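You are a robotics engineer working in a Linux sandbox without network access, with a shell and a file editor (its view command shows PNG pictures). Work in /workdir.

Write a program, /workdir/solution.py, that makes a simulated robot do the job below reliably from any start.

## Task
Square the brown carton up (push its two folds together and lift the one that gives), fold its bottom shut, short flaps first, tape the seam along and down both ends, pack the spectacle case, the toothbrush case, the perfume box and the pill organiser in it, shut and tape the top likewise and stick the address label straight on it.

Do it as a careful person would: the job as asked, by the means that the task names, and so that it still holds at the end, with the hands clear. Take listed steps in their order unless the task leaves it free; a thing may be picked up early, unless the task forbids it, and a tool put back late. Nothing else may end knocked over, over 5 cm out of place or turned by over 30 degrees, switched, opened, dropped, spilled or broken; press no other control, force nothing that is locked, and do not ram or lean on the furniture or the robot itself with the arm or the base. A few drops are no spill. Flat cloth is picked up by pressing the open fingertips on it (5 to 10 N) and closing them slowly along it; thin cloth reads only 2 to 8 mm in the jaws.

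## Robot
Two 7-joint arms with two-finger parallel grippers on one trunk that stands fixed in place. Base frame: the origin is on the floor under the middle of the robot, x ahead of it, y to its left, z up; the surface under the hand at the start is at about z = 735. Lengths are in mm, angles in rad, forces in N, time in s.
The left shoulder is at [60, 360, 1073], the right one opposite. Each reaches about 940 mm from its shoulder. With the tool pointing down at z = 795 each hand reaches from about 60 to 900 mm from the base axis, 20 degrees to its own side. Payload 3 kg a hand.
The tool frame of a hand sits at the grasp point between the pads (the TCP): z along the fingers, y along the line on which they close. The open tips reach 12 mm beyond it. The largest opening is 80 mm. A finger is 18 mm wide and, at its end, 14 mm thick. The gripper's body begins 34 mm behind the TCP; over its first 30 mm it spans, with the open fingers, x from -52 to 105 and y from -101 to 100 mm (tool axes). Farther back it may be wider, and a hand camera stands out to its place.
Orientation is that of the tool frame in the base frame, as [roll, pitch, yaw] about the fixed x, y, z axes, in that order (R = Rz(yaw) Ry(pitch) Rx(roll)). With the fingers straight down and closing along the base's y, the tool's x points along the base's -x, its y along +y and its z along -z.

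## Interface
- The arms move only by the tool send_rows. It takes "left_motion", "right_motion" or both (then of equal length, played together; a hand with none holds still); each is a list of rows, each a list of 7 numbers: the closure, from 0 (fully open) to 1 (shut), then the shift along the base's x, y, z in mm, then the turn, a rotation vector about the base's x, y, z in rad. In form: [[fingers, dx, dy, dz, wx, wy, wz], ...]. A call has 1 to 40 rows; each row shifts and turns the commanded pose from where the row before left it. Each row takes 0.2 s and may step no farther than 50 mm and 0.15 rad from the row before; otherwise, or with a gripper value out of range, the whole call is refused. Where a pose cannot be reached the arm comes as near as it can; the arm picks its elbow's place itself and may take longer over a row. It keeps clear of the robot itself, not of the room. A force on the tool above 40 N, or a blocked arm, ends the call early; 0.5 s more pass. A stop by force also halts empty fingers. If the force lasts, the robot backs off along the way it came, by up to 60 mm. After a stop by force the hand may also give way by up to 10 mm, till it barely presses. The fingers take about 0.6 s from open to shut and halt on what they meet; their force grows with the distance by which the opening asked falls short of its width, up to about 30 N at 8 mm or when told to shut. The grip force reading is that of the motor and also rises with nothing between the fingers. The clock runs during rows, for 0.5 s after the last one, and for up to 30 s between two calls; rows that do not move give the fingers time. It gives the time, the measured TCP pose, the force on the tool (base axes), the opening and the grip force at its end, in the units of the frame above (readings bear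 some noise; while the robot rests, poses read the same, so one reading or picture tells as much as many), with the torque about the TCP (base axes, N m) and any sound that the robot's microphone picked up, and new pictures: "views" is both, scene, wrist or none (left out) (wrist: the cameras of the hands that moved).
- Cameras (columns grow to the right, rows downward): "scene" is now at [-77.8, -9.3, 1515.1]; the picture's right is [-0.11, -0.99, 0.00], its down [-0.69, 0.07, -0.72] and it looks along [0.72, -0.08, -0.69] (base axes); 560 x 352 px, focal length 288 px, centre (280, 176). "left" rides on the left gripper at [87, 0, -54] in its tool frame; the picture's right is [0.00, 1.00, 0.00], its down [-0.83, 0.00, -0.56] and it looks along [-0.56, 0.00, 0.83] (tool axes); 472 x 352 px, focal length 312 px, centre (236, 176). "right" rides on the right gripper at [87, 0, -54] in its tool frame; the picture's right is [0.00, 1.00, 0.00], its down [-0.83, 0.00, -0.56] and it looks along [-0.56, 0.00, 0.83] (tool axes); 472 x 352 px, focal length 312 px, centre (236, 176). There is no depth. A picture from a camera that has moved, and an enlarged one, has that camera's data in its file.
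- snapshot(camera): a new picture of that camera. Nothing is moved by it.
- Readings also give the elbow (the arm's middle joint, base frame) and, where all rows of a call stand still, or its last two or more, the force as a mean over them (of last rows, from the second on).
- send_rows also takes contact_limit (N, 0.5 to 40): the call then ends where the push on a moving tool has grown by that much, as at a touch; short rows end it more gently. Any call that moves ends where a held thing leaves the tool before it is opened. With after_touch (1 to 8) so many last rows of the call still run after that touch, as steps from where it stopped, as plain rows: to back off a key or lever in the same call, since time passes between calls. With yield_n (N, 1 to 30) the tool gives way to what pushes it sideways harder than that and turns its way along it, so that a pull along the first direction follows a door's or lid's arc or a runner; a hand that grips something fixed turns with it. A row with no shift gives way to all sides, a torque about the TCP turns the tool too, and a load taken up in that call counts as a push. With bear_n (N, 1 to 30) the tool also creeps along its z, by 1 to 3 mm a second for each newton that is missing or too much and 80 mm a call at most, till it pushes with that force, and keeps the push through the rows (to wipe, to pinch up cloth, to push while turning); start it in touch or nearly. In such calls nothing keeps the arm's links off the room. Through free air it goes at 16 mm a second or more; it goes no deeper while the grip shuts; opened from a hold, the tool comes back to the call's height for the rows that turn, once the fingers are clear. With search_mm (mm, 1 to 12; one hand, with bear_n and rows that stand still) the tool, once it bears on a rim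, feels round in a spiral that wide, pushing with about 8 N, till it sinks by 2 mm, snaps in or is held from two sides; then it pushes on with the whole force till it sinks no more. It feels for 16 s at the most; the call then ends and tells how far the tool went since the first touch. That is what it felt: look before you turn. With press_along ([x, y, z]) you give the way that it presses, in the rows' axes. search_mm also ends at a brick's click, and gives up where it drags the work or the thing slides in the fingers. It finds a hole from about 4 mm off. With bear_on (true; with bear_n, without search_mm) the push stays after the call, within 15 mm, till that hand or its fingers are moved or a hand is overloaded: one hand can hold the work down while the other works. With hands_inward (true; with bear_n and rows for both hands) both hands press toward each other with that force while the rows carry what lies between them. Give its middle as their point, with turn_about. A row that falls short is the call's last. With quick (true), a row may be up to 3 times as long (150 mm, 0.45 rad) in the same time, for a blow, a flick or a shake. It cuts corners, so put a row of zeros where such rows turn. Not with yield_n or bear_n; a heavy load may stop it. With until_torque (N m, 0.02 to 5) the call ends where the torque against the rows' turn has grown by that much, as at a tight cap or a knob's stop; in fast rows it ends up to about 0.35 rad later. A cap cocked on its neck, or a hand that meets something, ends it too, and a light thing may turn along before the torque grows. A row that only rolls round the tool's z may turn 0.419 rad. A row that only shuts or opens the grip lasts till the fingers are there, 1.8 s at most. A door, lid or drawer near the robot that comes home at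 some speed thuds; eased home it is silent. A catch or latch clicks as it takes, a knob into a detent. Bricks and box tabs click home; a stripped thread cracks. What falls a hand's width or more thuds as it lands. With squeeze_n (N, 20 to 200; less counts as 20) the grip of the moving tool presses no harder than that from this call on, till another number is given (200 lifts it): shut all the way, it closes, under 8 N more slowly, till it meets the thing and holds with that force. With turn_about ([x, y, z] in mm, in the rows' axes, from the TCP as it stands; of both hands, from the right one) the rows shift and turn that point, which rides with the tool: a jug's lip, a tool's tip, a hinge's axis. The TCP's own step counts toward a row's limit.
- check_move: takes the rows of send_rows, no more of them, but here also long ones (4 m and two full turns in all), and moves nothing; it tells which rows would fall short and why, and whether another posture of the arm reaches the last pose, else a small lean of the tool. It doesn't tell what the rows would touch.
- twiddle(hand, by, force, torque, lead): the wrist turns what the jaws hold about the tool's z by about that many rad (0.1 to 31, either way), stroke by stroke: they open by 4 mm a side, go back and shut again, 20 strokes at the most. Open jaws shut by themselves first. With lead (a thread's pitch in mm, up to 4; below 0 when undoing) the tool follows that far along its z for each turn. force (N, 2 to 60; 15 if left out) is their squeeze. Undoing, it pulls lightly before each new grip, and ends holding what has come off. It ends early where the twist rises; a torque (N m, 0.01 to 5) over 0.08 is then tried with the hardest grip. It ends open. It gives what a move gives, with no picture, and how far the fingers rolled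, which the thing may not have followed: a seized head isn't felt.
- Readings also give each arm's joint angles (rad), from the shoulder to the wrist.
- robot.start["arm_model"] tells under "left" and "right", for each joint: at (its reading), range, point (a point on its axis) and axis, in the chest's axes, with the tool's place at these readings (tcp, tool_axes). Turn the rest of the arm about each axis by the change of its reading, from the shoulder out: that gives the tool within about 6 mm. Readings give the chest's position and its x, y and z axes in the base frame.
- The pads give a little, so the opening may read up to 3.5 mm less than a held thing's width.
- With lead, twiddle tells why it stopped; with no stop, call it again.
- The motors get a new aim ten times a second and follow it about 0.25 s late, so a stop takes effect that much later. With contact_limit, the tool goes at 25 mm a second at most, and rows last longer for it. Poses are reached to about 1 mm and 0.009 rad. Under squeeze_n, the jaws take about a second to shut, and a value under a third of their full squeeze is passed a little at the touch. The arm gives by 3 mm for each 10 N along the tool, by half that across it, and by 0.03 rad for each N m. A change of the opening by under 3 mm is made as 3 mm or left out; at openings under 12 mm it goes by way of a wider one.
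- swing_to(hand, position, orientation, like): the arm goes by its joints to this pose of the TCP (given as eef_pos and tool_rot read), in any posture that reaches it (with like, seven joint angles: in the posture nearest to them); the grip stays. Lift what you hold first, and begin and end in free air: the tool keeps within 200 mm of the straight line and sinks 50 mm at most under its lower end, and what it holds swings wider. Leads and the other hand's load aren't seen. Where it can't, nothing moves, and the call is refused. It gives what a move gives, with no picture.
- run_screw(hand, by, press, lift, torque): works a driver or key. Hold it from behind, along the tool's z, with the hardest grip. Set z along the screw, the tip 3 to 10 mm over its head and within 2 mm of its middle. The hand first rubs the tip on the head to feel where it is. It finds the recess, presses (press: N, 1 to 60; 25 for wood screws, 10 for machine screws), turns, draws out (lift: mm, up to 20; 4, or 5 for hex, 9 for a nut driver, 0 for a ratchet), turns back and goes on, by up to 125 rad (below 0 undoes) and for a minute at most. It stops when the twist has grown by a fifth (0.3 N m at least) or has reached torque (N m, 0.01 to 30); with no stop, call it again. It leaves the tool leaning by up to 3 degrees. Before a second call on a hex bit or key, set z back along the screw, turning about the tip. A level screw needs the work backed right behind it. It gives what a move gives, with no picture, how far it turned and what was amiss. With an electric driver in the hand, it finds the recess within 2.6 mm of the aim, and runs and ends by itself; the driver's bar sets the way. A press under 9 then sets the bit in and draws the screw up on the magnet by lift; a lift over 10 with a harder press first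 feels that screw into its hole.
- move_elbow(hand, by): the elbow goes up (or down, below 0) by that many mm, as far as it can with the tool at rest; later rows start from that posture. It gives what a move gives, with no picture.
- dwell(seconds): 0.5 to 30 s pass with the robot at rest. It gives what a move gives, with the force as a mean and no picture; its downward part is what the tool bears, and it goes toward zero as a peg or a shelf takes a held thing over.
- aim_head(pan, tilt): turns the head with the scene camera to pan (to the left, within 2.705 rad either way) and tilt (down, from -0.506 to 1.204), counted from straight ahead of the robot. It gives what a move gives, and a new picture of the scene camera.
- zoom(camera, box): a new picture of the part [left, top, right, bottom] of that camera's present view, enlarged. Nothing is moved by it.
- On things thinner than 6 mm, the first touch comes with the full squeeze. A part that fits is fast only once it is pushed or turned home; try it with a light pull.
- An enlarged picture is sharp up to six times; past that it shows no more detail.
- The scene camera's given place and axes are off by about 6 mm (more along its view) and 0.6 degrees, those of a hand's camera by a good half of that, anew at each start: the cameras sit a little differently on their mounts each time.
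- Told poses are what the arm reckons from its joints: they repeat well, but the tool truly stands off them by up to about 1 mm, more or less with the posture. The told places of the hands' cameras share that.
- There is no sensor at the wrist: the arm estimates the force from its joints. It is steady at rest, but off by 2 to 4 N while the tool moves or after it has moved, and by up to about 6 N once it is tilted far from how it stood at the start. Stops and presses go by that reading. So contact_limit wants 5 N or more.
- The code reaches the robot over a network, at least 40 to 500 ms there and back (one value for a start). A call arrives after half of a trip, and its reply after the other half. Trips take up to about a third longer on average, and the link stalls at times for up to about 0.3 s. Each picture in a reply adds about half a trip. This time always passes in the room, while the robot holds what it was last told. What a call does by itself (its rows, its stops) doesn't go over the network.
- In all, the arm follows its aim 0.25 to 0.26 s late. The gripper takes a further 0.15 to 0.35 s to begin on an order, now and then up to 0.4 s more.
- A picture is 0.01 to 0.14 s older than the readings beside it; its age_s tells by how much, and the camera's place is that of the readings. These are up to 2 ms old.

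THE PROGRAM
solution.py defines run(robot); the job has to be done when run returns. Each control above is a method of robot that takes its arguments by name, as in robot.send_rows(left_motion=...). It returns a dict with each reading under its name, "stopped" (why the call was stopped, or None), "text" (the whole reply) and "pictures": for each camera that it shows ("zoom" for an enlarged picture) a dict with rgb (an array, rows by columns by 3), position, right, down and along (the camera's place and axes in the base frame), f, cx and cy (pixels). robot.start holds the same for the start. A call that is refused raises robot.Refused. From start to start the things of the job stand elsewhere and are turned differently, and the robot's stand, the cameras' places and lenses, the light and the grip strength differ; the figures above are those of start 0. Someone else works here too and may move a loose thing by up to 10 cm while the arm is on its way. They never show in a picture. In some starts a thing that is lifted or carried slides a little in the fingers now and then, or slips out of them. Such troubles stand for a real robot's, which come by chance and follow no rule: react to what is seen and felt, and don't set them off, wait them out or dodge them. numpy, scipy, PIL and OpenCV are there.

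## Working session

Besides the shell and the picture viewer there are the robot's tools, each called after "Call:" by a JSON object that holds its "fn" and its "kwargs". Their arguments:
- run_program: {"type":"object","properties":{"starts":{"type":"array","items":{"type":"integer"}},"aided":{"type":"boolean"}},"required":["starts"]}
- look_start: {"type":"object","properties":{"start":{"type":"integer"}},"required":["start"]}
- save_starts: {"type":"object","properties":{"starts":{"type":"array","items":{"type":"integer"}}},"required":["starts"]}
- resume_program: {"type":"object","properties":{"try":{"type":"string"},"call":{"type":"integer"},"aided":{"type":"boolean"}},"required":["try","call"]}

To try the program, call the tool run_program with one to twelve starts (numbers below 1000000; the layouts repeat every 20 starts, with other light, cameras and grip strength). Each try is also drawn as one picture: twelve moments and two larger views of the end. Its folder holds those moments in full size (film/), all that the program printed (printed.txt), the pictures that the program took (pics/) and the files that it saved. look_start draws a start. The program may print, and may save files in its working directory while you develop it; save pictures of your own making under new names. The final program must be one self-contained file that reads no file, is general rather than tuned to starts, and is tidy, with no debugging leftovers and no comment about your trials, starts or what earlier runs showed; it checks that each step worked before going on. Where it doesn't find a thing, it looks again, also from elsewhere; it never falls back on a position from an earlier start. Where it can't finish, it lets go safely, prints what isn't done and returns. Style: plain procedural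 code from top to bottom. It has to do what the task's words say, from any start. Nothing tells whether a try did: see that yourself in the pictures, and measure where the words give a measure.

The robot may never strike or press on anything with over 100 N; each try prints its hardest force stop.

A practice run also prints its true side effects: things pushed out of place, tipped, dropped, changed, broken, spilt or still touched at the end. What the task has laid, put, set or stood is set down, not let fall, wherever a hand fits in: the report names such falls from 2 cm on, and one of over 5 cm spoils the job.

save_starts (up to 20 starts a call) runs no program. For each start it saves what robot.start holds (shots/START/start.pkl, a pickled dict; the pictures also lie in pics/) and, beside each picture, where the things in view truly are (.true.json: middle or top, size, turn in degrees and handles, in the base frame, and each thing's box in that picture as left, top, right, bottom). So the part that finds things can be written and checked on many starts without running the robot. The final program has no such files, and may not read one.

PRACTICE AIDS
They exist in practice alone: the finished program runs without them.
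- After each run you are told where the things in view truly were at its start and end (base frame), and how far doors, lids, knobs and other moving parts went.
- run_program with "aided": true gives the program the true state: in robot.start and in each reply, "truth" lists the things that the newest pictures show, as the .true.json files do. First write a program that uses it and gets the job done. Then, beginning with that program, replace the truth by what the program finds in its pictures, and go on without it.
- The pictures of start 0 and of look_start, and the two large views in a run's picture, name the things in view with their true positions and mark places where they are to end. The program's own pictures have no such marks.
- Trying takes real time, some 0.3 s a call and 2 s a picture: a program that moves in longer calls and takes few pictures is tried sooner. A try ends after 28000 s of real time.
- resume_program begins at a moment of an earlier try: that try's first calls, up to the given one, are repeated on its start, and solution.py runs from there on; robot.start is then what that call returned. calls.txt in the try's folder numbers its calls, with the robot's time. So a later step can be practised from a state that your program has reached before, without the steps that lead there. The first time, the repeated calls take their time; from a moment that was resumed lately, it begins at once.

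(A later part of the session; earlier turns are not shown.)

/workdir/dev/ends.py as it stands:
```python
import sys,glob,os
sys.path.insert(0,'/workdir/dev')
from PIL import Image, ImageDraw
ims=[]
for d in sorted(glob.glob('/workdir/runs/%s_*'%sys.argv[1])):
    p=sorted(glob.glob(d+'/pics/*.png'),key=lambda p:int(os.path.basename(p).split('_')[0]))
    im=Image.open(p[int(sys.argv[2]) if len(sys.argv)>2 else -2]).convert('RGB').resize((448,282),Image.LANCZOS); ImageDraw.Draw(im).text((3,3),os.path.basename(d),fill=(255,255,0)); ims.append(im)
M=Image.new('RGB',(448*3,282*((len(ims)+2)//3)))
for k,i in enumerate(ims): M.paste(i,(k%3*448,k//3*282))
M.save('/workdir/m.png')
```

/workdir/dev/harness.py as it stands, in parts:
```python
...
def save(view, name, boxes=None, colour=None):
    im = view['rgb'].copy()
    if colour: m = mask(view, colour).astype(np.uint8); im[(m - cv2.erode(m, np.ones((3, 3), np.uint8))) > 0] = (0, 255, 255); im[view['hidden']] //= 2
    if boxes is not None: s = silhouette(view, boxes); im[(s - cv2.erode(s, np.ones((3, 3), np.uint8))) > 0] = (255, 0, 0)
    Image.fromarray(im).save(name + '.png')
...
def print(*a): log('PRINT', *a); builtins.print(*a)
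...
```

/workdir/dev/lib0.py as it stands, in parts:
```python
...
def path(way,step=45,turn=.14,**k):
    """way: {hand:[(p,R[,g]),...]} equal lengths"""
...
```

View /workdir/m.png

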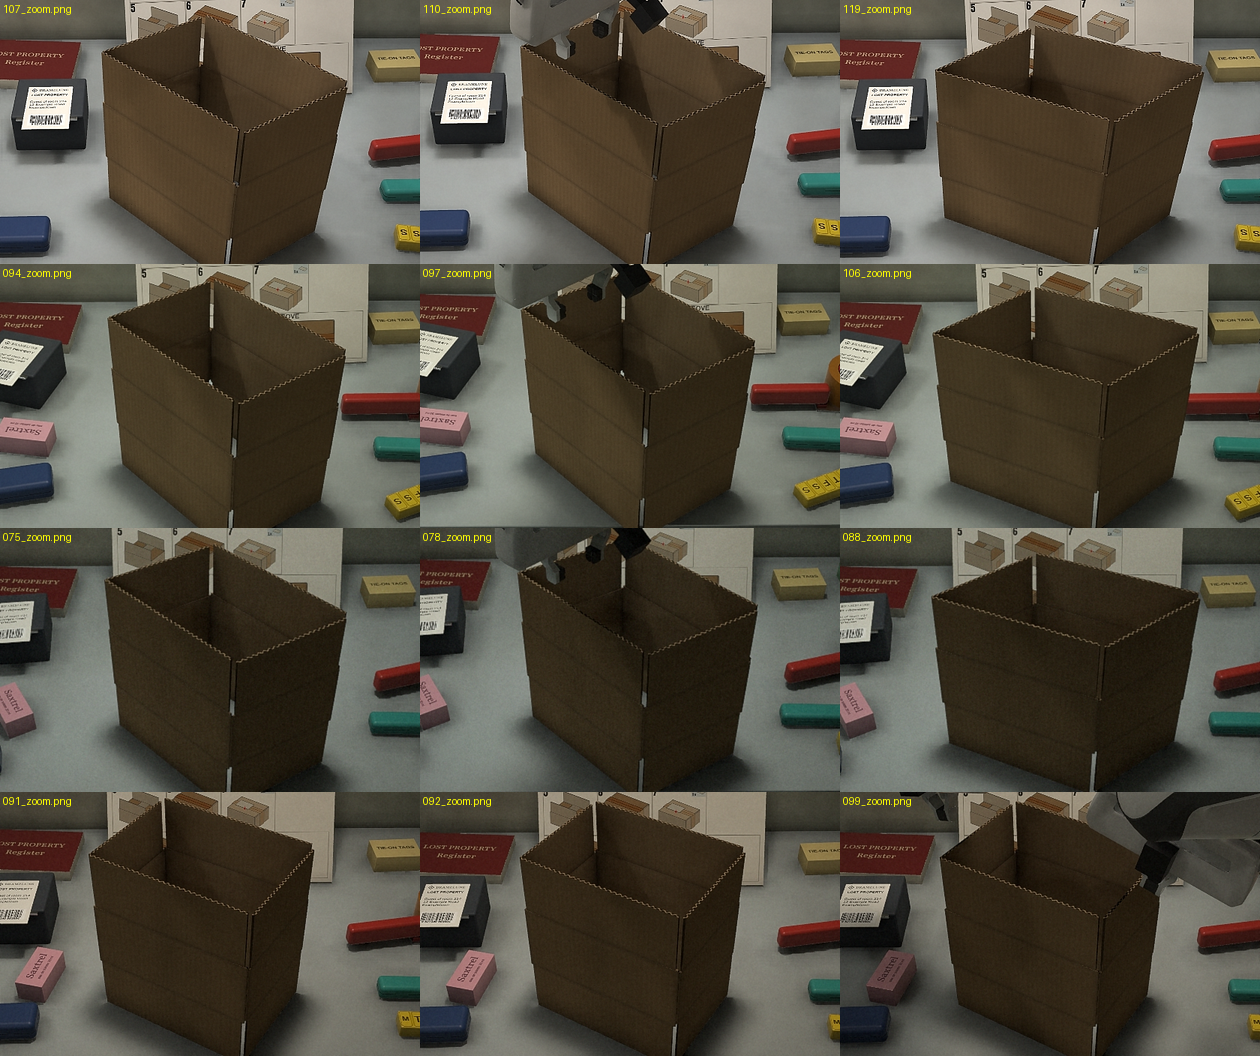

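Call:
{"fn": "run_program", "kwargs": {"starts": [112,113,114,115,116,117,118,119,120,121,122,123]}}

```text
start 112: the program ran to its end; ended at 1003 s after 530 calls; force stops 0; side effects: none; picture: runs/139_start112/film.png
truly, at the start (base frame, mm): brown carton middle [739.0, 56.0, 737.0], turned -95.0 degrees; spectacle case middle [617.0, 334.0, 752.0], turned 74.0 degrees; brown carton inside top [695.0, 61.0, 823.0], turned -95.0 degrees; toothbrush case middle [646.0, -363.0, 748.0], turned -89.0 degrees; perfume box middle [715.0, 367.0, 753.0], turned 70.0 degrees; pill organiser middle [583.0, -393.0, 746.0], turned -78.0 degrees; address label middle [808.0, 271.0, 810.0], turned -99.0 degrees; label feeder middle [834.0, 267.0, 772.0], turned -99.0 degrees; brown carton left bottom flap middle [653.0, 100.0, 744.0], turned to 0.0 degrees (shut 90.0, open 0.0); brown carton back bottom flap middle [629.0, -104.0, 747.0], turned to 0.0 degrees (shut 90.0, open 0.0); brown carton back wall middle [723.0, -113.0, 747.0], turned to 178.0 degrees (shut 90.0, open 0.0); brown carton left wall middle [742.0, 91.0, 744.0], turned to 2.0 degrees (shut 90.0, open 0.0); brown carton front bottom flap middle [646.0, 65.0, 737.0], turned to 0.0 degrees (shut 90.0, open 0.0); brown carton back top flap middle [816.0, -122.0, 747.0], turned to 0.0 degrees (shut 90.0, open 0.0); brown carton left top flap middle [832.0, 83.0, 744.0], turned to 0.0 degrees (shut 90.0, open 0.0); red tape gun middle [801.0, -415.0, 764.0], turned -88.0 degrees
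truly, at the end (base frame, mm): brown carton middle [736.0, -8.0, 787.0], turned -53.0 degrees; address label middle [631.0, -85.0, 840.0], turned -143.0 degrees
truly, parts that move: brown carton left bottom flap turns from 90 (shut) to 0 (open) degrees: 0 at the start, 0 to 98.4 on the way, 89.7 at the end; brown carton back bottom flap turns from 90 (shut) to 0 (open) degrees: 0 at the start, -0.4 to 90.3 on the way, 90 at the end; brown carton back wall turns from 90 (shut) to 0 (open) degrees: 178 at the start, 51.2 to 178 on the way, 90.1 at the end; brown carton left wall turns from 90 (shut) to 0 (open) degrees: 2 at the start, 2 to 128.8 on the way, 89.9 at the end; brown carton front bottom flap turns from 90 (shut) to 0 (open) degrees: 0 at the start, -1.5 to 90.3 on the way, 90 at the end; brown carton back top flap turns from 90 (shut) to 0 (open) degrees: 0 at the start, -71.1 to 90.3 on the way, 90.2 at the end; brown carton left top flap turns from 90 (shut) to 0 (open) degrees: 0 at the start, 0 to 96.5 on the way, 89.9 at the end; brown carton front top flap turns from 90 (shut) to 0 (open) degrees: 0 at the start, -69 to 90.3 on the way, 90.2 at the end
The carton is packed, taped and labelled.

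start 113: the program ran to its end; ended at 975 s after 527 calls; force stops 0; side effects: none; picture: runs/139_start113/film.png
truly, at the start (base frame, mm): brown carton middle [737.0, -147.0, 737.0], turned -90.0 degrees; spectacle case middle [622.0, 113.0, 752.0], turned -88.0 degrees; brown carton inside top [692.0, -147.0, 823.0], turned -90.0 degrees; toothbrush case middle [694.0, -624.0, 748.0], turned -83.0 degrees; perfume box middle [723.0, 136.0, 753.0], turned 121.0 degrees; pill organiser middle [632.0, -601.0, 746.0], turned 93.0 degrees; address label middle [837.0, 113.0, 810.0], turned -90.0 degrees; brown carton back bottom flap middle [643.0, -317.0, 747.0], turned to 0.0 degrees (shut 90.0, open 0.0); brown carton back wall middle [737.0, -317.0, 747.0], turned to 178.0 degrees (shut 90.0, open 0.0); brown carton front bottom flap middle [643.0, -147.0, 737.0], turned to 0.0 degrees (shut 90.0, open 0.0); brown carton left bottom flap middle [647.0, -112.0, 744.0], turned to 0.0 degrees (shut 90.0, open 0.0); label feeder middle [863.0, 113.0, 772.0], turned -90.0 degrees; brown carton back top flap middle [831.0, -317.0, 747.0], turned to 0.0 degrees (shut 90.0, open 0.0); brown carton left wall middle [737.0, -112.0, 744.0], turned to 2.0 degrees (shut 90.0, open 0.0)
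truly, at the end (base frame, mm): brown carton middle [748.0, -46.0, 787.0], turned -56.0 degrees; address label middle [640.0, -121.0, 840.0], turned -145.0 degrees
truly, parts that move: brown carton back bottom flap turns from 90 (shut) to 0 (open) degrees: 0 at the start, -1.2 to 90.3 on the way, 90 at the end; brown carton back wall turns from 90 (shut) to 0 (open) degrees: 178 at the start, 50.4 to 178 on the way, 90.2 at the end; brown carton front bottom flap turns from 90 (shut) to 0 (open) degrees: 0 at the start, -0.4 to 90.3 on the way, 90 at the end; brown carton left bottom flap turns from 90 (shut) to 0 (open) degrees: 0 at the start, 0 to 98 on the way, 89.7 at the end; brown carton back top flap turns from 90 (shut) to 0 (open) degrees: 0 at the start, -71.4 to 90.3 on the way, 90.2 at the end; brown carton left wall turns from 90 (shut) to 0 (open) degrees: 2 at the start, 2 to 129.6 on the way, 89.8 at the end; brown carton left top flap turns from 90 (shut) to 0 (open) degrees: 0 at the start, 0 to 96.1 on the way, 89.9 at the end; brown carton front top flap turns from 90 (shut) to 0 (open) degrees: 0 at the start, -70.4 to 90.3 on the way, 90.2 at the end
Trying again, because a move was stopped: stopped in row 4 (right hand): the held thing left the tool; the commanded pose is now the measured one
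The carton is packed, taped and labelled.

start 114: the program ran to its end; ended at 905 s after 488 calls; force stops 0; side effects: none; picture: runs/139_start114/film.png
truly, at the start (base frame, mm): brown carton middle [713.0, -28.0, 737.0], turned -93.0 degrees; spectacle case middle [615.0, 276.0, 752.0], turned 95.0 degrees; brown carton inside top [668.0, -26.0, 823.0], turned -93.0 degrees; toothbrush case middle [673.0, -465.0, 748.0], turned -82.0 degrees; perfume box middle [703.0, 228.0, 753.0], turned -72.0 degrees; pill organiser middle [591.0, -396.0, 746.0], turned 77.0 degrees; address label middle [814.0, 200.0, 810.0], turned -93.0 degrees; brown carton left bottom flap middle [625.0, 12.0, 744.0], turned to 0.0 degrees (shut 90.0, open 0.0); brown carton back bottom flap middle [611.0, -193.0, 747.0], turned to 0.0 degrees (shut 90.0, open 0.0); brown carton front bottom flap middle [619.0, -23.0, 737.0], turned to 0.0 degrees (shut 90.0, open 0.0); brown carton left wall middle [714.0, 7.0, 744.0], turned to 2.0 degrees (shut 90.0, open 0.0); label feeder middle [840.0, 199.0, 772.0], turned -93.0 degrees; brown carton back wall middle [705.0, -197.0, 747.0], turned to 178.0 degrees (shut 90.0, open 0.0); brown carton left top flap middle [804.0, 3.0, 744.0], turned to 0.0 degrees (shut 90.0, open 0.0); brown carton front top flap middle [806.0, -32.0, 737.0], turned to 0.0 degrees (shut 90.0, open 0.0); brown carton back top flap middle [798.0, -202.0, 747.0], turned to 0.0 degrees (shut 90.0, open 0.0)
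truly, at the end (base frame, mm): brown carton middle [733.0, -53.0, 787.0], turned -56.0 degrees; address label middle [624.0, -125.0, 840.0], turned -145.0 degrees
truly, parts that move: brown carton left bottom flap turns from 90 (shut) to 0 (open) degrees: 0 at the start, 0 to 98.8 on the way, 89.7 at the end; brown carton back bottom flap turns from 90 (shut) to 0 (open) degrees: 0 at the start, -1.3 to 90.3 on the way, 90 at the end; brown carton front bottom flap turns from 90 (shut) to 0 (open) degrees: 0 at the start, -1.4 to 90.3 on the way, 90 at the end; brown carton left wall turns from 90 (shut) to 0 (open) degrees: 2 at the start, 2 to 130.2 on the way, 89.8 at the end; brown carton back wall turns from 90 (shut) to 0 (open) degrees: 178 at the start, 49.8 to 178 on the way, 90.2 at the end; brown carton left top flap turns from 90 (shut) to 0 (open) degrees: 0 at the start, 0 to 94.6 on the way, 89.9 at the end; brown carton front top flap turns from 90 (shut) to 0 (open) degrees: 0 at the start, -70.3 to 90.3 on the way, 90.2 at the end; brown carton back top flap turns from 90 (shut) to 0 (open) degrees: 0 at the start, -71.8 to 90.3 on the way, 90.2 at the end
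The carton is packed, taped and labelled.

start 115: the program ran to its end; ended at 1105 s after 544 calls; force stops 0; side effects: none; picture: runs/139_start115/film.png
truly, at the start (base frame, mm): brown carton middle [744.0, -39.0, 737.0], turned -85.0 degrees; spectacle case middle [770.0, 271.0, 752.0], turned 172.0 degrees; brown carton inside top [699.0, -43.0, 823.0], turned -85.0 degrees; toothbrush case middle [809.0, -458.0, 748.0], turned -89.0 degrees; perfume box middle [840.0, 164.0, 753.0], turned 66.0 degrees; pill organiser middle [714.0, -547.0, 746.0], turned -65.0 degrees; address label middle [947.0, 223.0, 810.0], turned -72.0 degrees; brown carton back bottom flap middle [665.0, -216.0, 747.0], turned to 0.0 degrees (shut 90.0, open 0.0); brown carton right bottom flap middle [672.0, -251.0, 740.0], turned to -0.0 degrees (shut 90.0, open 0.0); brown carton front bottom flap middle [650.0, -47.0, 737.0], turned to 0.0 degrees (shut 90.0, open 0.0); brown carton back wall middle [759.0, -208.0, 747.0], turned to 178.0 degrees (shut 90.0, open 0.0); brown carton left bottom flap middle [651.0, -12.0, 744.0], turned to 0.0 degrees (shut 90.0, open 0.0); brown carton left wall middle [741.0, -4.0, 744.0], turned to 2.0 degrees (shut 90.0, open 0.0); brown carton back top flap middle [852.0, -200.0, 747.0], turned to 0.0 degrees (shut 90.0, open 0.0); brown carton left top flap middle [830.0, 4.0, 744.0], turned to 0.0 degrees (shut 90.0, open 0.0)
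truly, at the end (base frame, mm): brown carton middle [786.0, -28.0, 787.0], turned -53.0 degrees; address label middle [682.0, -108.0, 840.0], turned -142.0 degrees
truly, parts that move: brown carton back bottom flap turns from 90 (shut) to 0 (open) degrees: 0 at the start, -1.7 to 90.3 on the way, 90 at the end; brown carton right bottom flap turns from 90 (shut) to 0 (open) degrees: -0 at the start, -0 to 93.1 on the way, 89.7 at the end; brown carton front bottom flap turns from 90 (shut) to 0 (open) degrees: 0 at the start, -1 to 90.3 on the way, 90 at the end; brown carton back wall turns from 90 (shut) to 0 (open) degrees: 178 at the start, 50.8 to 178 on the way, 90.3 at the end; brown carton left bottom flap turns from 90 (shut) to 0 (open) degrees: 0 at the start, 0 to 97.5 on the way, 89.7 at the end; brown carton left wall turns from 90 (shut) to 0 (open) degrees: 2 at the start, 2 to 129.2 on the way, 89.7 at the end; brown carton back top flap turns from 90 (shut) to 0 (open) degrees: 0 at the start, -71.1 to 90.3 on the way, 90.2 at the end; brown carton left top flap turns from 90 (shut) to 0 (open) degrees: 0 at the start, 0 to 94.9 on the way, 89.9 at the end
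The carton is packed, taped and labelled.

start 116: the program ran to its end; ended at 909 s after 487 calls; force stops 0; side effects: none; picture: runs/139_start116/film.png
truly, at the start (base frame, mm): brown carton middle [737.0, 53.0, 737.0], turned -90.0 degrees; spectacle case middle [622.0, 313.0, 752.0], turned -88.0 degrees; brown carton inside top [692.0, 53.0, 823.0], turned -90.0 degrees; toothbrush case middle [692.0, -372.0, 748.0], turned -92.0 degrees; perfume box middle [729.0, 304.0, 753.0], turned 129.0 degrees; pill organiser middle [603.0, -428.0, 746.0], turned 126.0 degrees; address label middle [837.0, 313.0, 810.0], turned -90.0 degrees; brown carton right bottom flap middle [647.0, -152.0, 740.0], turned to -0.0 degrees (shut 90.0, open 0.0); brown carton back bottom flap middle [643.0, -117.0, 747.0], turned to 0.0 degrees (shut 90.0, open 0.0); brown carton left bottom flap middle [647.0, 88.0, 744.0], turned to 0.0 degrees (shut 90.0, open 0.0); brown carton front bottom flap middle [643.0, 53.0, 737.0], turned to 0.0 degrees (shut 90.0, open 0.0); brown carton back wall middle [737.0, -117.0, 747.0], turned to 178.0 degrees (shut 90.0, open 0.0); brown carton left wall middle [737.0, 88.0, 744.0], turned to 2.0 degrees (shut 90.0, open 0.0); label feeder middle [863.0, 313.0, 772.0], turned -90.0 degrees; red tape gun middle [846.0, -396.0, 764.0], turned -80.0 degrees; brown carton back top flap middle [831.0, -117.0, 747.0], turned to 0.0 degrees (shut 90.0, open 0.0)
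truly, at the end (base frame, mm): brown carton middle [756.0, 31.0, 787.0], turned -49.0 degrees; address label middle [655.0, -55.0, 840.0], turned -140.0 degrees
truly, parts that move: brown carton right bottom flap turns from 90 (shut) to 0 (open) degrees: -0 at the start, -0 to 93.2 on the way, 89.7 at the end; brown carton back bottom flap turns from 90 (shut) to 0 (open) degrees: 0 at the start, -0.9 to 90.3 on the way, 90 at the end; brown carton left bottom flap turns from 90 (shut) to 0 (open) degrees: 0 at the start, 0 to 97.5 on the way, 89.7 at the end; brown carton front bottom flap turns from 90 (shut) to 0 (open) degrees: 0 at the start, -1.5 to 90.3 on the way, 90 at the end; brown carton back wall turns from 90 (shut) to 0 (open) degrees: 178 at the start, 50.9 to 178 on the way, 90.1 at the end; brown carton left wall turns from 90 (shut) to 0 (open) degrees: 2 at the start, 2 to 129.1 on the way, 89.9 at the end; brown carton back top flap turns from 90 (shut) to 0 (open) degrees: 0 at the start, -71.4 to 90.3 on the way, 90.2 at the end; brown carton left top flap turns from 90 (shut) to 0 (open) degrees: 0 at the start, -0.1 to 94.7 on the way, 89.9 at the end
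The carton is packed, taped and labelled.

start 117: the program ran to its end; ended at 1170 s after 531 calls; force stops 0; side effects: none; picture: runs/139_start117/film.png
truly, at the start (base frame, mm): brown carton middle [671.0, 37.0, 737.0], turned -75.0 degrees; spectacle case middle [600.0, 315.0, 752.0], turned -87.0 degrees; brown carton inside top [628.0, 25.0, 823.0], turned -75.0 degrees; toothbrush case middle [694.0, -362.0, 748.0], turned -98.0 degrees; perfume box middle [745.0, 358.0, 753.0], turned -38.0 degrees; pill organiser middle [601.0, -351.0, 746.0], turned -98.0 degrees; address label middle [886.0, 332.0, 810.0], turned -92.0 degrees; brown carton back bottom flap middle [623.0, -151.0, 747.0], turned to 0.0 degrees (shut 90.0, open 0.0); brown carton back wall middle [714.0, -128.0, 747.0], turned to 178.0 degrees (shut 90.0, open 0.0); brown carton front bottom flap middle [580.0, 13.0, 737.0], turned to 0.0 degrees (shut 90.0, open 0.0); brown carton left wall middle [662.0, 71.0, 744.0], turned to 2.0 degrees (shut 90.0, open 0.0); label feeder middle [912.0, 331.0, 772.0], turned -92.0 degrees; brown carton left bottom flap middle [575.0, 48.0, 744.0], turned to 0.0 degrees (shut 90.0, open 0.0); brown carton left top flap middle [749.0, 94.0, 744.0], turned to 0.0 degrees (shut 90.0, open 0.0); brown carton front top flap middle [762.0, 61.0, 737.0], turned to 0.0 degrees (shut 90.0, open 0.0); brown carton back top flap middle [805.0, -104.0, 747.0], turned to 0.0 degrees (shut 90.0, open 0.0)
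truly, at the end (base frame, mm): brown carton middle [753.0, 18.0, 787.0], turned -50.0 degrees; address label middle [650.0, -67.0, 840.0], turned -140.0 degrees
truly, parts that move: brown carton back bottom flap turns from 90 (shut) to 0 (open) degrees: 0 at the start, -0.1 to 90.3 on the way, 90 at the end; brown carton back wall turns from 90 (shut) to 0 (open) degrees: 178 at the start, 52.2 to 178 on the way, 90.2 at the end; brown carton front bottom flap turns from 90 (shut) to 0 (open) degrees: 0 at the start, -1.3 to 90.3 on the way, 90 at the end; brown carton left wall turns from 90 (shut) to 0 (open) degrees: 2 at the start, 2 to 127.8 on the way, 89.8 at the end; brown carton left bottom flap turns from 90 (shut) to 0 (open) degrees: 0 at the start, 0 to 98.4 on the way, 89.7 at the end; brown carton left top flap turns from 90 (shut) to 0 (open) degrees: 0 at the start, -0.2 to 97.5 on the way, 89.9 at the end; brown carton front top flap turns from 90 (shut) to 0 (open) degrees: 0 at the start, -69.4 to 90.3 on the way, 90.1 at the end; brown carton back top flap turns from 90 (shut) to 0 (open) degrees: 0 at the start, -70.3 to 90.3 on the way, 90.2 at the end
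The carton is packed, taped and labelled.

start 118: the program ran to its end; ended at 987 s after 520 calls; force stops 0; side effects: none; picture: runs/139_start118/film.png
truly, at the start (base frame, mm): brown carton middle [684.0, 21.0, 737.0], turned -76.0 degrees; spectacle case middle [659.0, 221.0, 752.0], turned -175.0 degrees; brown carton inside top [640.0, 10.0, 823.0], turned -76.0 degrees; toothbrush case middle [705.0, -421.0, 748.0], turned 69.0 degrees; perfume box middle [638.0, 381.0, 753.0], turned 96.0 degrees; pill organiser middle [597.0, -389.0, 746.0], turned -77.0 degrees; address label middle [840.0, 323.0, 810.0], turned -104.0 degrees; brown carton back bottom flap middle [635.0, -167.0, 747.0], turned to 0.0 degrees (shut 90.0, open 0.0); brown carton back wall middle [726.0, -143.0, 747.0], turned to 178.0 degrees (shut 90.0, open 0.0); brown carton front bottom flap middle [593.0, -2.0, 737.0], turned to 0.0 degrees (shut 90.0, open 0.0); brown carton back top flap middle [817.0, -120.0, 747.0], turned to 0.0 degrees (shut 90.0, open 0.0); brown carton left bottom flap middle [588.0, 33.0, 744.0], turned to 0.0 degrees (shut 90.0, open 0.0); brown carton left wall middle [675.0, 55.0, 744.0], turned to 2.0 degrees (shut 90.0, open 0.0); label feeder middle [865.0, 317.0, 772.0], turned -104.0 degrees; brown carton left top flap middle [762.0, 77.0, 744.0], turned to 0.0 degrees (shut 90.0, open 0.0)
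truly, at the end (base frame, mm): brown carton middle [757.0, 19.0, 787.0], turned -49.0 degrees; address label middle [658.0, -67.0, 840.0], turned -140.0 degrees
truly, parts that move: brown carton back bottom flap turns from 90 (shut) to 0 (open) degrees: 0 at the start, -1.4 to 90.3 on the way, 90 at the end; brown carton back wall turns from 90 (shut) to 0 (open) degrees: 178 at the start, 50.3 to 178 on the way, 90.2 at the end; brown carton front bottom flap turns from 90 (shut) to 0 (open) degrees: 0 at the start, -1.5 to 90.3 on the way, 90 at the end; brown carton back top flap turns from 90 (shut) to 0 (open) degrees: 0 at the start, -70.6 to 90.3 on the way, 90.2 at the end; brown carton left bottom flap turns from 90 (shut) to 0 (open) degrees: 0 at the start, 0 to 98.3 on the way, 89.7 at the end; brown carton left wall turns from 90 (shut) to 0 (open) degrees: 2 at the start, 2 to 129.7 on the way, 89.8 at the end; brown carton left top flap turns from 90 (shut) to 0 (open) degrees: 0 at the start, 0 to 95.2 on the way, 89.9 at the end; brown carton front top flap turns from 90 (shut) to 0 (open) degrees: 0 at the start, -70.9 to 90.3 on the way, 90.2 at the end
The carton is packed, taped and labelled.

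start 119: the program ran to its end; ended at 1034 s after 552 calls; force stops 0; side effects: none; picture: runs/139_start119/film.png
truly, at the start (base frame, mm): brown carton middle [722.0, -76.0, 737.0], turned -96.0 degrees; spectacle case middle [617.0, 146.0, 752.0], turned -92.0 degrees; brown carton inside top [678.0, -71.0, 823.0], turned -96.0 degrees; toothbrush case middle [732.0, -461.0, 748.0], turned -107.0 degrees; perfume box middle [752.0, 290.0, 753.0], turned -64.0 degrees; pill organiser middle [619.0, -421.0, 746.0], turned 76.0 degrees; address label middle [878.0, 208.0, 810.0], turned -106.0 degrees; brown carton back bottom flap middle [612.0, -235.0, 747.0], turned to 0.0 degrees (shut 90.0, open 0.0); brown carton back wall middle [705.0, -245.0, 747.0], turned to 178.0 degrees (shut 90.0, open 0.0); brown carton back top flap middle [799.0, -254.0, 747.0], turned to 0.0 degrees (shut 90.0, open 0.0); brown carton front bottom flap middle [629.0, -66.0, 737.0], turned to 0.0 degrees (shut 90.0, open 0.0); brown carton left bottom flap middle [637.0, -32.0, 744.0], turned to 0.0 degrees (shut 90.0, open 0.0); brown carton left wall middle [726.0, -41.0, 744.0], turned to 2.0 degrees (shut 90.0, open 0.0); brown carton front top flap middle [816.0, -85.0, 737.0], turned to 0.0 degrees (shut 90.0, open 0.0); brown carton left top flap middle [815.0, -50.0, 744.0], turned to 0.0 degrees (shut 90.0, open 0.0); red tape gun middle [874.0, -517.0, 764.0], turned -95.0 degrees
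truly, at the end (base frame, mm): brown carton middle [757.0, -47.0, 787.0], turned -53.0 degrees; address label middle [652.0, -127.0, 840.0], turned -143.0 degrees
truly, parts that move: brown carton back bottom flap turns from 90 (shut) to 0 (open) degrees: 0 at the start, -0.1 to 90.3 on the way, 90 at the end; brown carton back wall turns from 90 (shut) to 0 (open) degrees: 178 at the start, 50.4 to 178 on the way, 90.2 at the end; brown carton back top flap turns from 90 (shut) to 0 (open) degrees: 0 at the start, -70 to 90.3 on the way, 90.2 at the end; brown carton front bottom flap turns from 90 (shut) to 0 (open) degrees: 0 at the start, -1.5 to 90.3 on the way, 90 at the end; brown carton left bottom flap turns from 90 (shut) to 0 (open) degrees: 0 at the start, 0 to 98 on the way, 89.7 at the end; brown carton left wall turns from 90 (shut) to 0 (open) degrees: 2 at the start, 2 to 129.6 on the way, 89.8 at the end; brown carton front top flap turns from 90 (shut) to 0 (open) degrees: 0 at the start, -68.3 to 90.3 on the way, 90.2 at the end; brown carton left top flap turns from 90 (shut) to 0 (open) degrees: 0 at the start, 0 to 96.1 on the way, 89.9 at the end
Trying again, because a move was stopped: stopped in row 5 (right hand): the held thing left the tool; the commanded pose is now the measured one
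The carton is packed, taped and labelled.

start 120: the program ran to its end; ended at 962 s after 516 calls; force stops 0; side effects: none; picture: runs/139_start120/film.png
truly, at the start (base frame, mm): brown carton middle [703.0, -30.0, 737.0], turned -99.0 degrees; spectacle case middle [616.0, 215.0, 752.0], turned -89.0 degrees; brown carton inside top [659.0, -24.0, 823.0], turned -99.0 degrees; toothbrush case middle [669.0, -424.0, 748.0], turned -88.0 degrees; perfume box middle [706.0, 298.0, 753.0], turned -166.0 degrees; pill organiser middle [606.0, -430.0, 746.0], turned 81.0 degrees; address label middle [848.0, 165.0, 810.0], turned -89.0 degrees; brown carton back bottom flap middle [585.0, -184.0, 747.0], turned to 0.0 degrees (shut 90.0, open 0.0); brown carton back wall middle [678.0, -198.0, 747.0], turned to 178.0 degrees (shut 90.0, open 0.0); brown carton left bottom flap middle [619.0, 18.0, 744.0], turned to 0.0 degrees (shut 90.0, open 0.0); brown carton front bottom flap middle [610.0, -16.0, 737.0], turned to 0.0 degrees (shut 90.0, open 0.0); brown carton back top flap middle [770.0, -212.0, 747.0], turned to 0.0 degrees (shut 90.0, open 0.0); brown carton left wall middle [708.0, 4.0, 744.0], turned to 2.0 degrees (shut 90.0, open 0.0); brown carton front top flap middle [796.0, -44.0, 737.0], turned to 0.0 degrees (shut 90.0, open 0.0); brown carton left top flap middle [797.0, -9.0, 744.0], turned to 0.0 degrees (shut 90.0, open 0.0); label feeder middle [874.0, 165.0, 772.0], turned -89.0 degrees
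truly, at the end (base frame, mm): brown carton middle [758.0, -45.0, 787.0], turned -53.0 degrees; address label middle [653.0, -124.0, 840.0], turned -143.0 degrees
truly, parts that move: brown carton back bottom flap turns from 90 (shut) to 0 (open) degrees: 0 at the start, -0.3 to 90.3 on the way, 90 at the end; brown carton back wall turns from 90 (shut) to 0 (open) degrees: 178 at the start, 50.7 to 178 on the way, 90.3 at the end; brown carton left bottom flap turns from 90 (shut) to 0 (open) degrees: 0 at the start, 0 to 97.5 on the way, 89.7 at the end; brown carton front bottom flap turns from 90 (shut) to 0 (open) degrees: 0 at the start, -1.4 to 90.3 on the way, 90 at the end; brown carton back top flap turns from 90 (shut) to 0 (open) degrees: 0 at the start, -69.8 to 90.3 on the way, 90.2 at the end; brown carton left wall turns from 90 (shut) to 0 (open) degrees: 2 at the start, 2 to 129.3 on the way, 89.7 at the end; brown carton front top flap turns from 90 (shut) to 0 (open) degrees: 0 at the start, -66.8 to 90.3 on the way, 90.2 at the end; brown carton left top flap turns from 90 (shut) to 0 (open) degrees: 0 at the start, 0 to 95.1 on the way, 89.9 at the end
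The carton is packed, taped and labelled.

start 121: the program ran to its end; ended at 941 s after 499 calls; force stops 0; side effects: none; picture: runs/139_start121/film.png
truly, at the start (base frame, mm): brown carton middle [689.0, 52.0, 737.0], turned -82.0 degrees; spectacle case middle [638.0, 292.0, 752.0], turned -79.0 degrees; brown carton inside top [645.0, 46.0, 823.0], turned -82.0 degrees; toothbrush case middle [706.0, -333.0, 748.0], turned -93.0 degrees; perfume box middle [745.0, 278.0, 753.0], turned 81.0 degrees; pill organiser middle [620.0, -339.0, 746.0], turned 113.0 degrees; address label middle [872.0, 321.0, 810.0], turned -108.0 degrees; brown carton back bottom flap middle [619.0, -129.0, 747.0], turned to 0.0 degrees (shut 90.0, open 0.0); brown carton back wall middle [712.0, -116.0, 747.0], turned to 178.0 degrees (shut 90.0, open 0.0); brown carton back top flap middle [805.0, -103.0, 747.0], turned to 0.0 degrees (shut 90.0, open 0.0); red tape gun middle [830.0, -394.0, 764.0], turned -89.0 degrees; brown carton left bottom flap middle [595.0, 74.0, 744.0], turned to 0.0 degrees (shut 90.0, open 0.0); brown carton left wall middle [684.0, 87.0, 744.0], turned to 2.0 degrees (shut 90.0, open 0.0); brown carton front bottom flap middle [596.0, 39.0, 737.0], turned to 0.0 degrees (shut 90.0, open 0.0); brown carton left top flap middle [773.0, 99.0, 744.0], turned to 0.0 degrees (shut 90.0, open 0.0)
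truly, at the end (base frame, mm): brown carton middle [756.0, 28.0, 787.0], turned -51.0 degrees; address label middle [652.0, -52.0, 840.0], turned -141.0 degrees
truly, parts that move: brown carton back bottom flap turns from 90 (shut) to 0 (open) degrees: 0 at the start, -1.1 to 90.3 on the way, 90 at the end; brown carton back wall turns from 90 (shut) to 0 (open) degrees: 178 at the start, 50.6 to 178 on the way, 90.2 at the end; brown carton back top flap turns from 90 (shut) to 0 (open) degrees: 0 at the start, -69.9 to 90.3 on the way, 90.2 at the end; brown carton left bottom flap turns from 90 (shut) to 0 (open) degrees: 0 at the start, 0 to 97.7 on the way, 89.7 at the end; brown carton left wall turns from 90 (shut) to 0 (open) degrees: 2 at the start, 2 to 129.4 on the way, 89.8 at the end; brown carton front bottom flap turns from 90 (shut) to 0 (open) degrees: 0 at the start, -1.1 to 90.3 on the way, 90 at the end; brown carton left top flap turns from 90 (shut) to 0 (open) degrees: 0 at the start, -0.4 to 95.1 on the way, 89.9 at the end; brown carton front top flap turns from 90 (shut) to 0 (open) degrees: 0 at the start, -71.8 to 90.3 on the way, 90.2 at the end
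The carton is packed, taped and labelled.

start 122: the program ran to its end; ended at 981 s after 547 calls; force stops 0; side effects: none; picture: runs/139_start122/film.png
truly, at the start (base frame, mm): spectacle case middle [678.0, 262.0, 752.0], turned -82.0 degrees; brown carton inside top [655.0, 3.0, 823.0], turned -77.0 degrees; toothbrush case middle [794.0, -379.0, 748.0], turned -77.0 degrees; perfume box middle [797.0, 283.0, 753.0], turned 127.0 degrees; pill organiser middle [706.0, -405.0, 746.0], turned 109.0 degrees; address label middle [898.0, 250.0, 810.0], turned -89.0 degrees; brown carton back bottom flap middle [646.0, -173.0, 747.0], turned to 0.0 degrees (shut 90.0, open 0.0); brown carton back wall middle [737.0, -152.0, 747.0], turned to 178.0 degrees (shut 90.0, open 0.0); brown carton back top flap middle [829.0, -130.0, 747.0], turned to 0.0 degrees (shut 90.0, open 0.0); brown carton front bottom flap middle [607.0, -8.0, 737.0], turned to 0.0 degrees (shut 90.0, open 0.0); brown carton left bottom flap middle [603.0, 27.0, 744.0], turned to 0.0 degrees (shut 90.0, open 0.0); brown carton left wall middle [690.0, 48.0, 744.0], turned to 2.0 degrees (shut 90.0, open 0.0); brown carton front top flap middle [790.0, 35.0, 737.0], turned to 0.0 degrees (shut 90.0, open 0.0)
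truly, at the end (base frame, mm): brown carton middle [758.0, -34.0, 787.0], turned -54.0 degrees; address label middle [652.0, -113.0, 840.0], turned -143.0 degrees
truly, parts that move: brown carton back bottom flap turns from 90 (shut) to 0 (open) degrees: 0 at the start, -0.3 to 90.3 on the way, 90 at the end; brown carton back wall turns from 90 (shut) to 0 (open) degrees: 178 at the start, 50.8 to 178 on the way, 90.2 at the end; brown carton back top flap turns from 90 (shut) to 0 (open) degrees: 0 at the start, -71.8 to 90.3 on the way, 90.2 at the end; brown carton front bottom flap turns from 90 (shut) to 0 (open) degrees: 0 at the start, -1.4 to 90.3 on the way, 90 at the end; brown carton left bottom flap turns from 90 (shut) to 0 (open) degrees: 0 at the start, 0 to 98.5 on the way, 89.7 at the end; brown carton left wall turns from 90 (shut) to 0 (open) degrees: 2 at the start, 2 to 129.2 on the way, 89.8 at the end; brown carton front top flap turns from 90 (shut) to 0 (open) degrees: 0 at the start, -72.4 to 90.3 on the way, 90.2 at the end; brown carton left top flap turns from 90 (shut) to 0 (open) degrees: 0 at the start, 0 to 95 on the way, 89.9 at the end
The carton is packed, taped and labelled.

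start 123: the program ran to its end; ended at 997 s after 502 calls; force stops 0; side effects: none; picture: runs/139_start123/film.png
truly, at the start (base frame, mm): brown carton middle [737.0, 53.0, 737.0], turned -90.0 degrees; spectacle case middle [622.0, 313.0, 752.0], turned -88.0 degrees; brown carton inside top [692.0, 53.0, 823.0], turned -90.0 degrees; toothbrush case middle [692.0, -372.0, 748.0], turned -92.0 degrees; perfume box middle [723.0, 221.0, 753.0], turned -14.0 degrees; pill organiser middle [617.0, -357.0, 746.0], turned -93.0 degrees; address label middle [837.0, 313.0, 810.0], turned -90.0 degrees; brown carton left bottom flap middle [647.0, 88.0, 744.0], turned to 0.0 degrees (shut 90.0, open 0.0); brown carton right bottom flap middle [647.0, -152.0, 740.0], turned to -0.0 degrees (shut 90.0, open 0.0); brown carton back bottom flap middle [643.0, -117.0, 747.0], turned to 0.0 degrees (shut 90.0, open 0.0); brown carton front bottom flap middle [643.0, 53.0, 737.0], turned to 0.0 degrees (shut 90.0, open 0.0); brown carton left wall middle [737.0, 88.0, 744.0], turned to 2.0 degrees (shut 90.0, open 0.0); label feeder middle [863.0, 313.0, 772.0], turned -90.0 degrees; brown carton back wall middle [737.0, -117.0, 747.0], turned to 178.0 degrees (shut 90.0, open 0.0); red tape gun middle [846.0, -396.0, 764.0], turned -80.0 degrees; brown carton left top flap middle [827.0, 88.0, 744.0], turned to 0.0 degrees (shut 90.0, open 0.0)
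truly, at the end (base frame, mm): brown carton middle [754.0, 30.0, 787.0], turned -50.0 degrees; address label middle [653.0, -55.0, 840.0], turned -140.0 degrees
truly, parts that move: brown carton left bottom flap turns from 90 (shut) to 0 (open) degrees: 0 at the start, 0 to 99.1 on the way, 89.7 at the end; brown carton right bottom flap turns from 90 (shut) to 0 (open) degrees: -0 at the start, -0 to 93.5 on the way, 89.7 at the end; brown carton back bottom flap turns from 90 (shut) to 0 (open) degrees: 0 at the start, -0.1 to 90.3 on the way, 90 at the end; brown carton front bottom flap turns from 90 (shut) to 0 (open) degrees: 0 at the start, -1.2 to 90.3 on the way, 90 at the end; brown carton left wall turns from 90 (shut) to 0 (open) degrees: 2 at the start, 2 to 129.1 on the way, 89.9 at the end; brown carton back wall turns from 90 (shut) to 0 (open) degrees: 178 at the start, 50.9 to 178 on the way, 90.1 at the end; brown carton left top flap turns from 90 (shut) to 0 (open) degrees: 0 at the start, -0.1 to 96.3 on the way, 89.9 at the end; brown carton back top flap turns from 90 (shut) to 0 (open) degrees: 0 at the start, -70.4 to 90.3 on the way, 90.2 at the end
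The carton is packed, taped and labelled.
```

```bash
cd /workdir && cp solution.py /tmp/solution_138.py && python3 dev/ends.py 139
```

```text
(no output)
```

View /workdir/m.png

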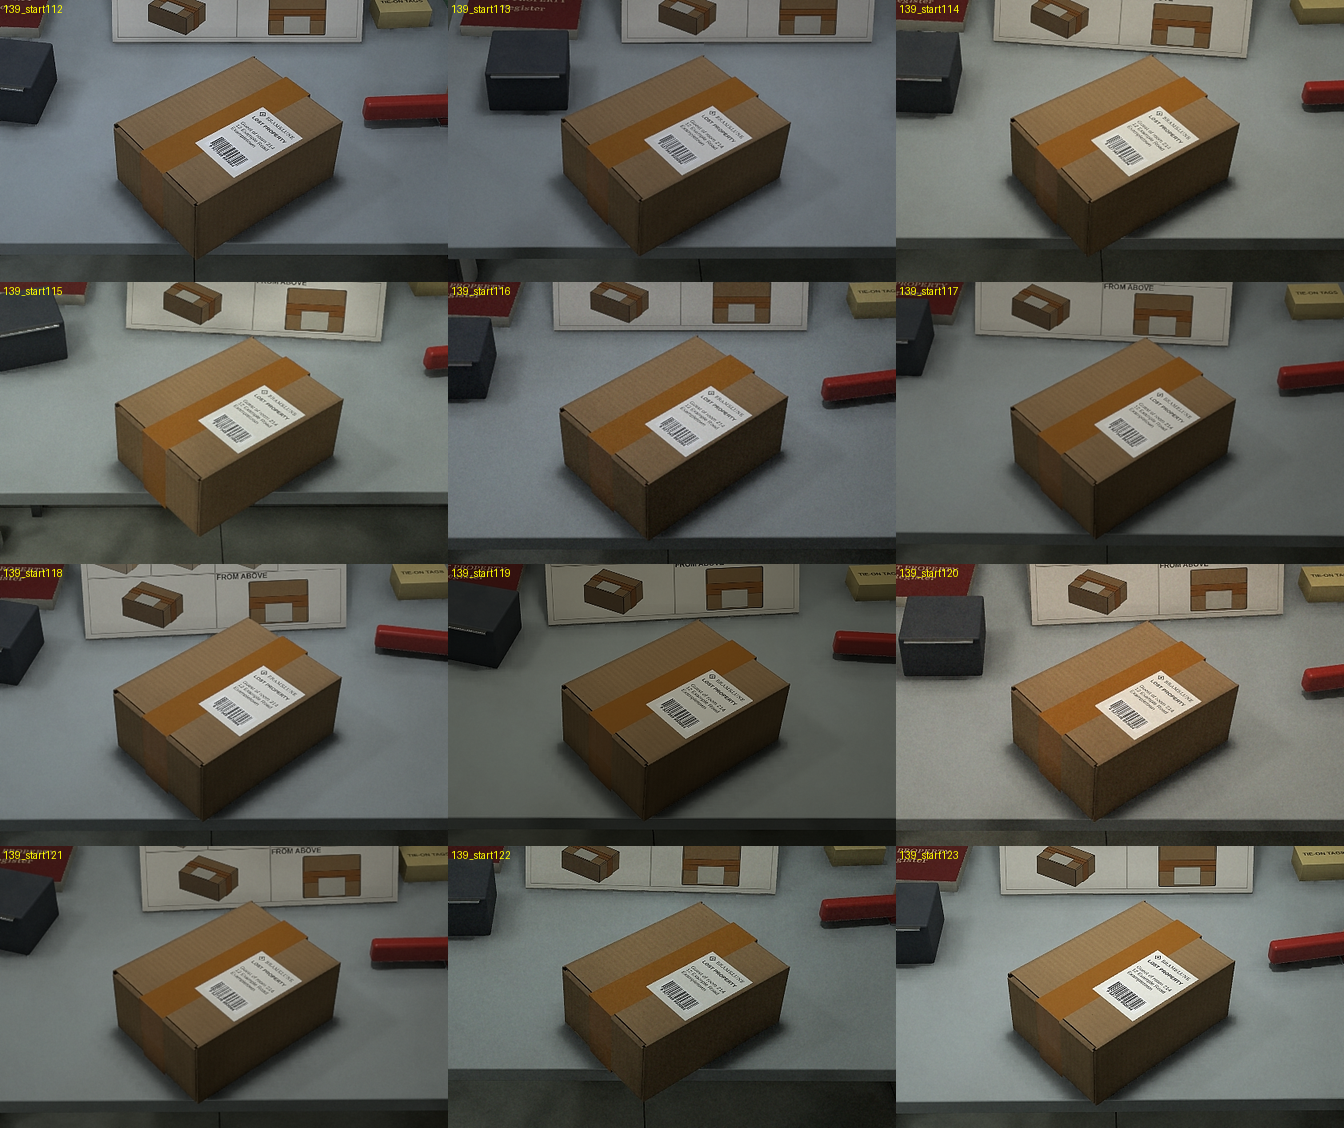

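```bash
cd /workdir && cat > dev/inside.py <<'E'
import sys,glob,os
from PIL import Image, ImageDraw
ims=[]
for d in sorted(glob.glob('/workdir/runs/%s_*'%sys.argv[1])):
    p=sorted(glob.glob(d+'/pics/*.png'),key=lambda p:int(os.path.basename(p).split('_')[0]))
    k=[os.path.basename(x).split('_')[1][:-4] for x in p]
    # last (zoom, zoom, left, right) = check of the top's tape; the last lone hand picture before the top's folding = contents
    t=[i for i in range(len(k)-3) if k[i:i+4]==['zoom','zoom','left','right']]
    lone=[i for i in range(t[0]+4,t[-1]) if k[i]!='zoom' and k[i-1]==k[i] and k[i+1]=='zoom' and k[i-2]=='zoom' and k[i+2]=='zoom' and k[i+3]=='zoom']
    lone=[i for i in lone if i>t[-2]] if len(t)>1 else lone
    for i in ((lone or [0])[0],t[-1]+2):
        im=Image.open(p[i]).convert('RGB').resize((236,176),Image.LANCZOS); ImageDraw.Draw(im).text((3,3),os.path.basename(d),fill=(255,255,0)); ims.append(im)
    print(os.path.basename(d),len(t),end='; ')
M=Image.new('RGB',(236*6,176*((len(ims)+5)//6)))
for k,i in enumerate(ims): M.paste(i,(k%6*236,k//6*176))
M.save('/workdir/m.png')
E
python3 dev/inside.py 139
```

```text
139_start112 3; 139_start113 2; 139_start114 3; 139_start115 2; 139_start116 3; 139_start117 2; 139_start118 3; 139_start119 2; 139_start120 3; 139_start121 2; 139_start122 2; 139_start123 2; 
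```

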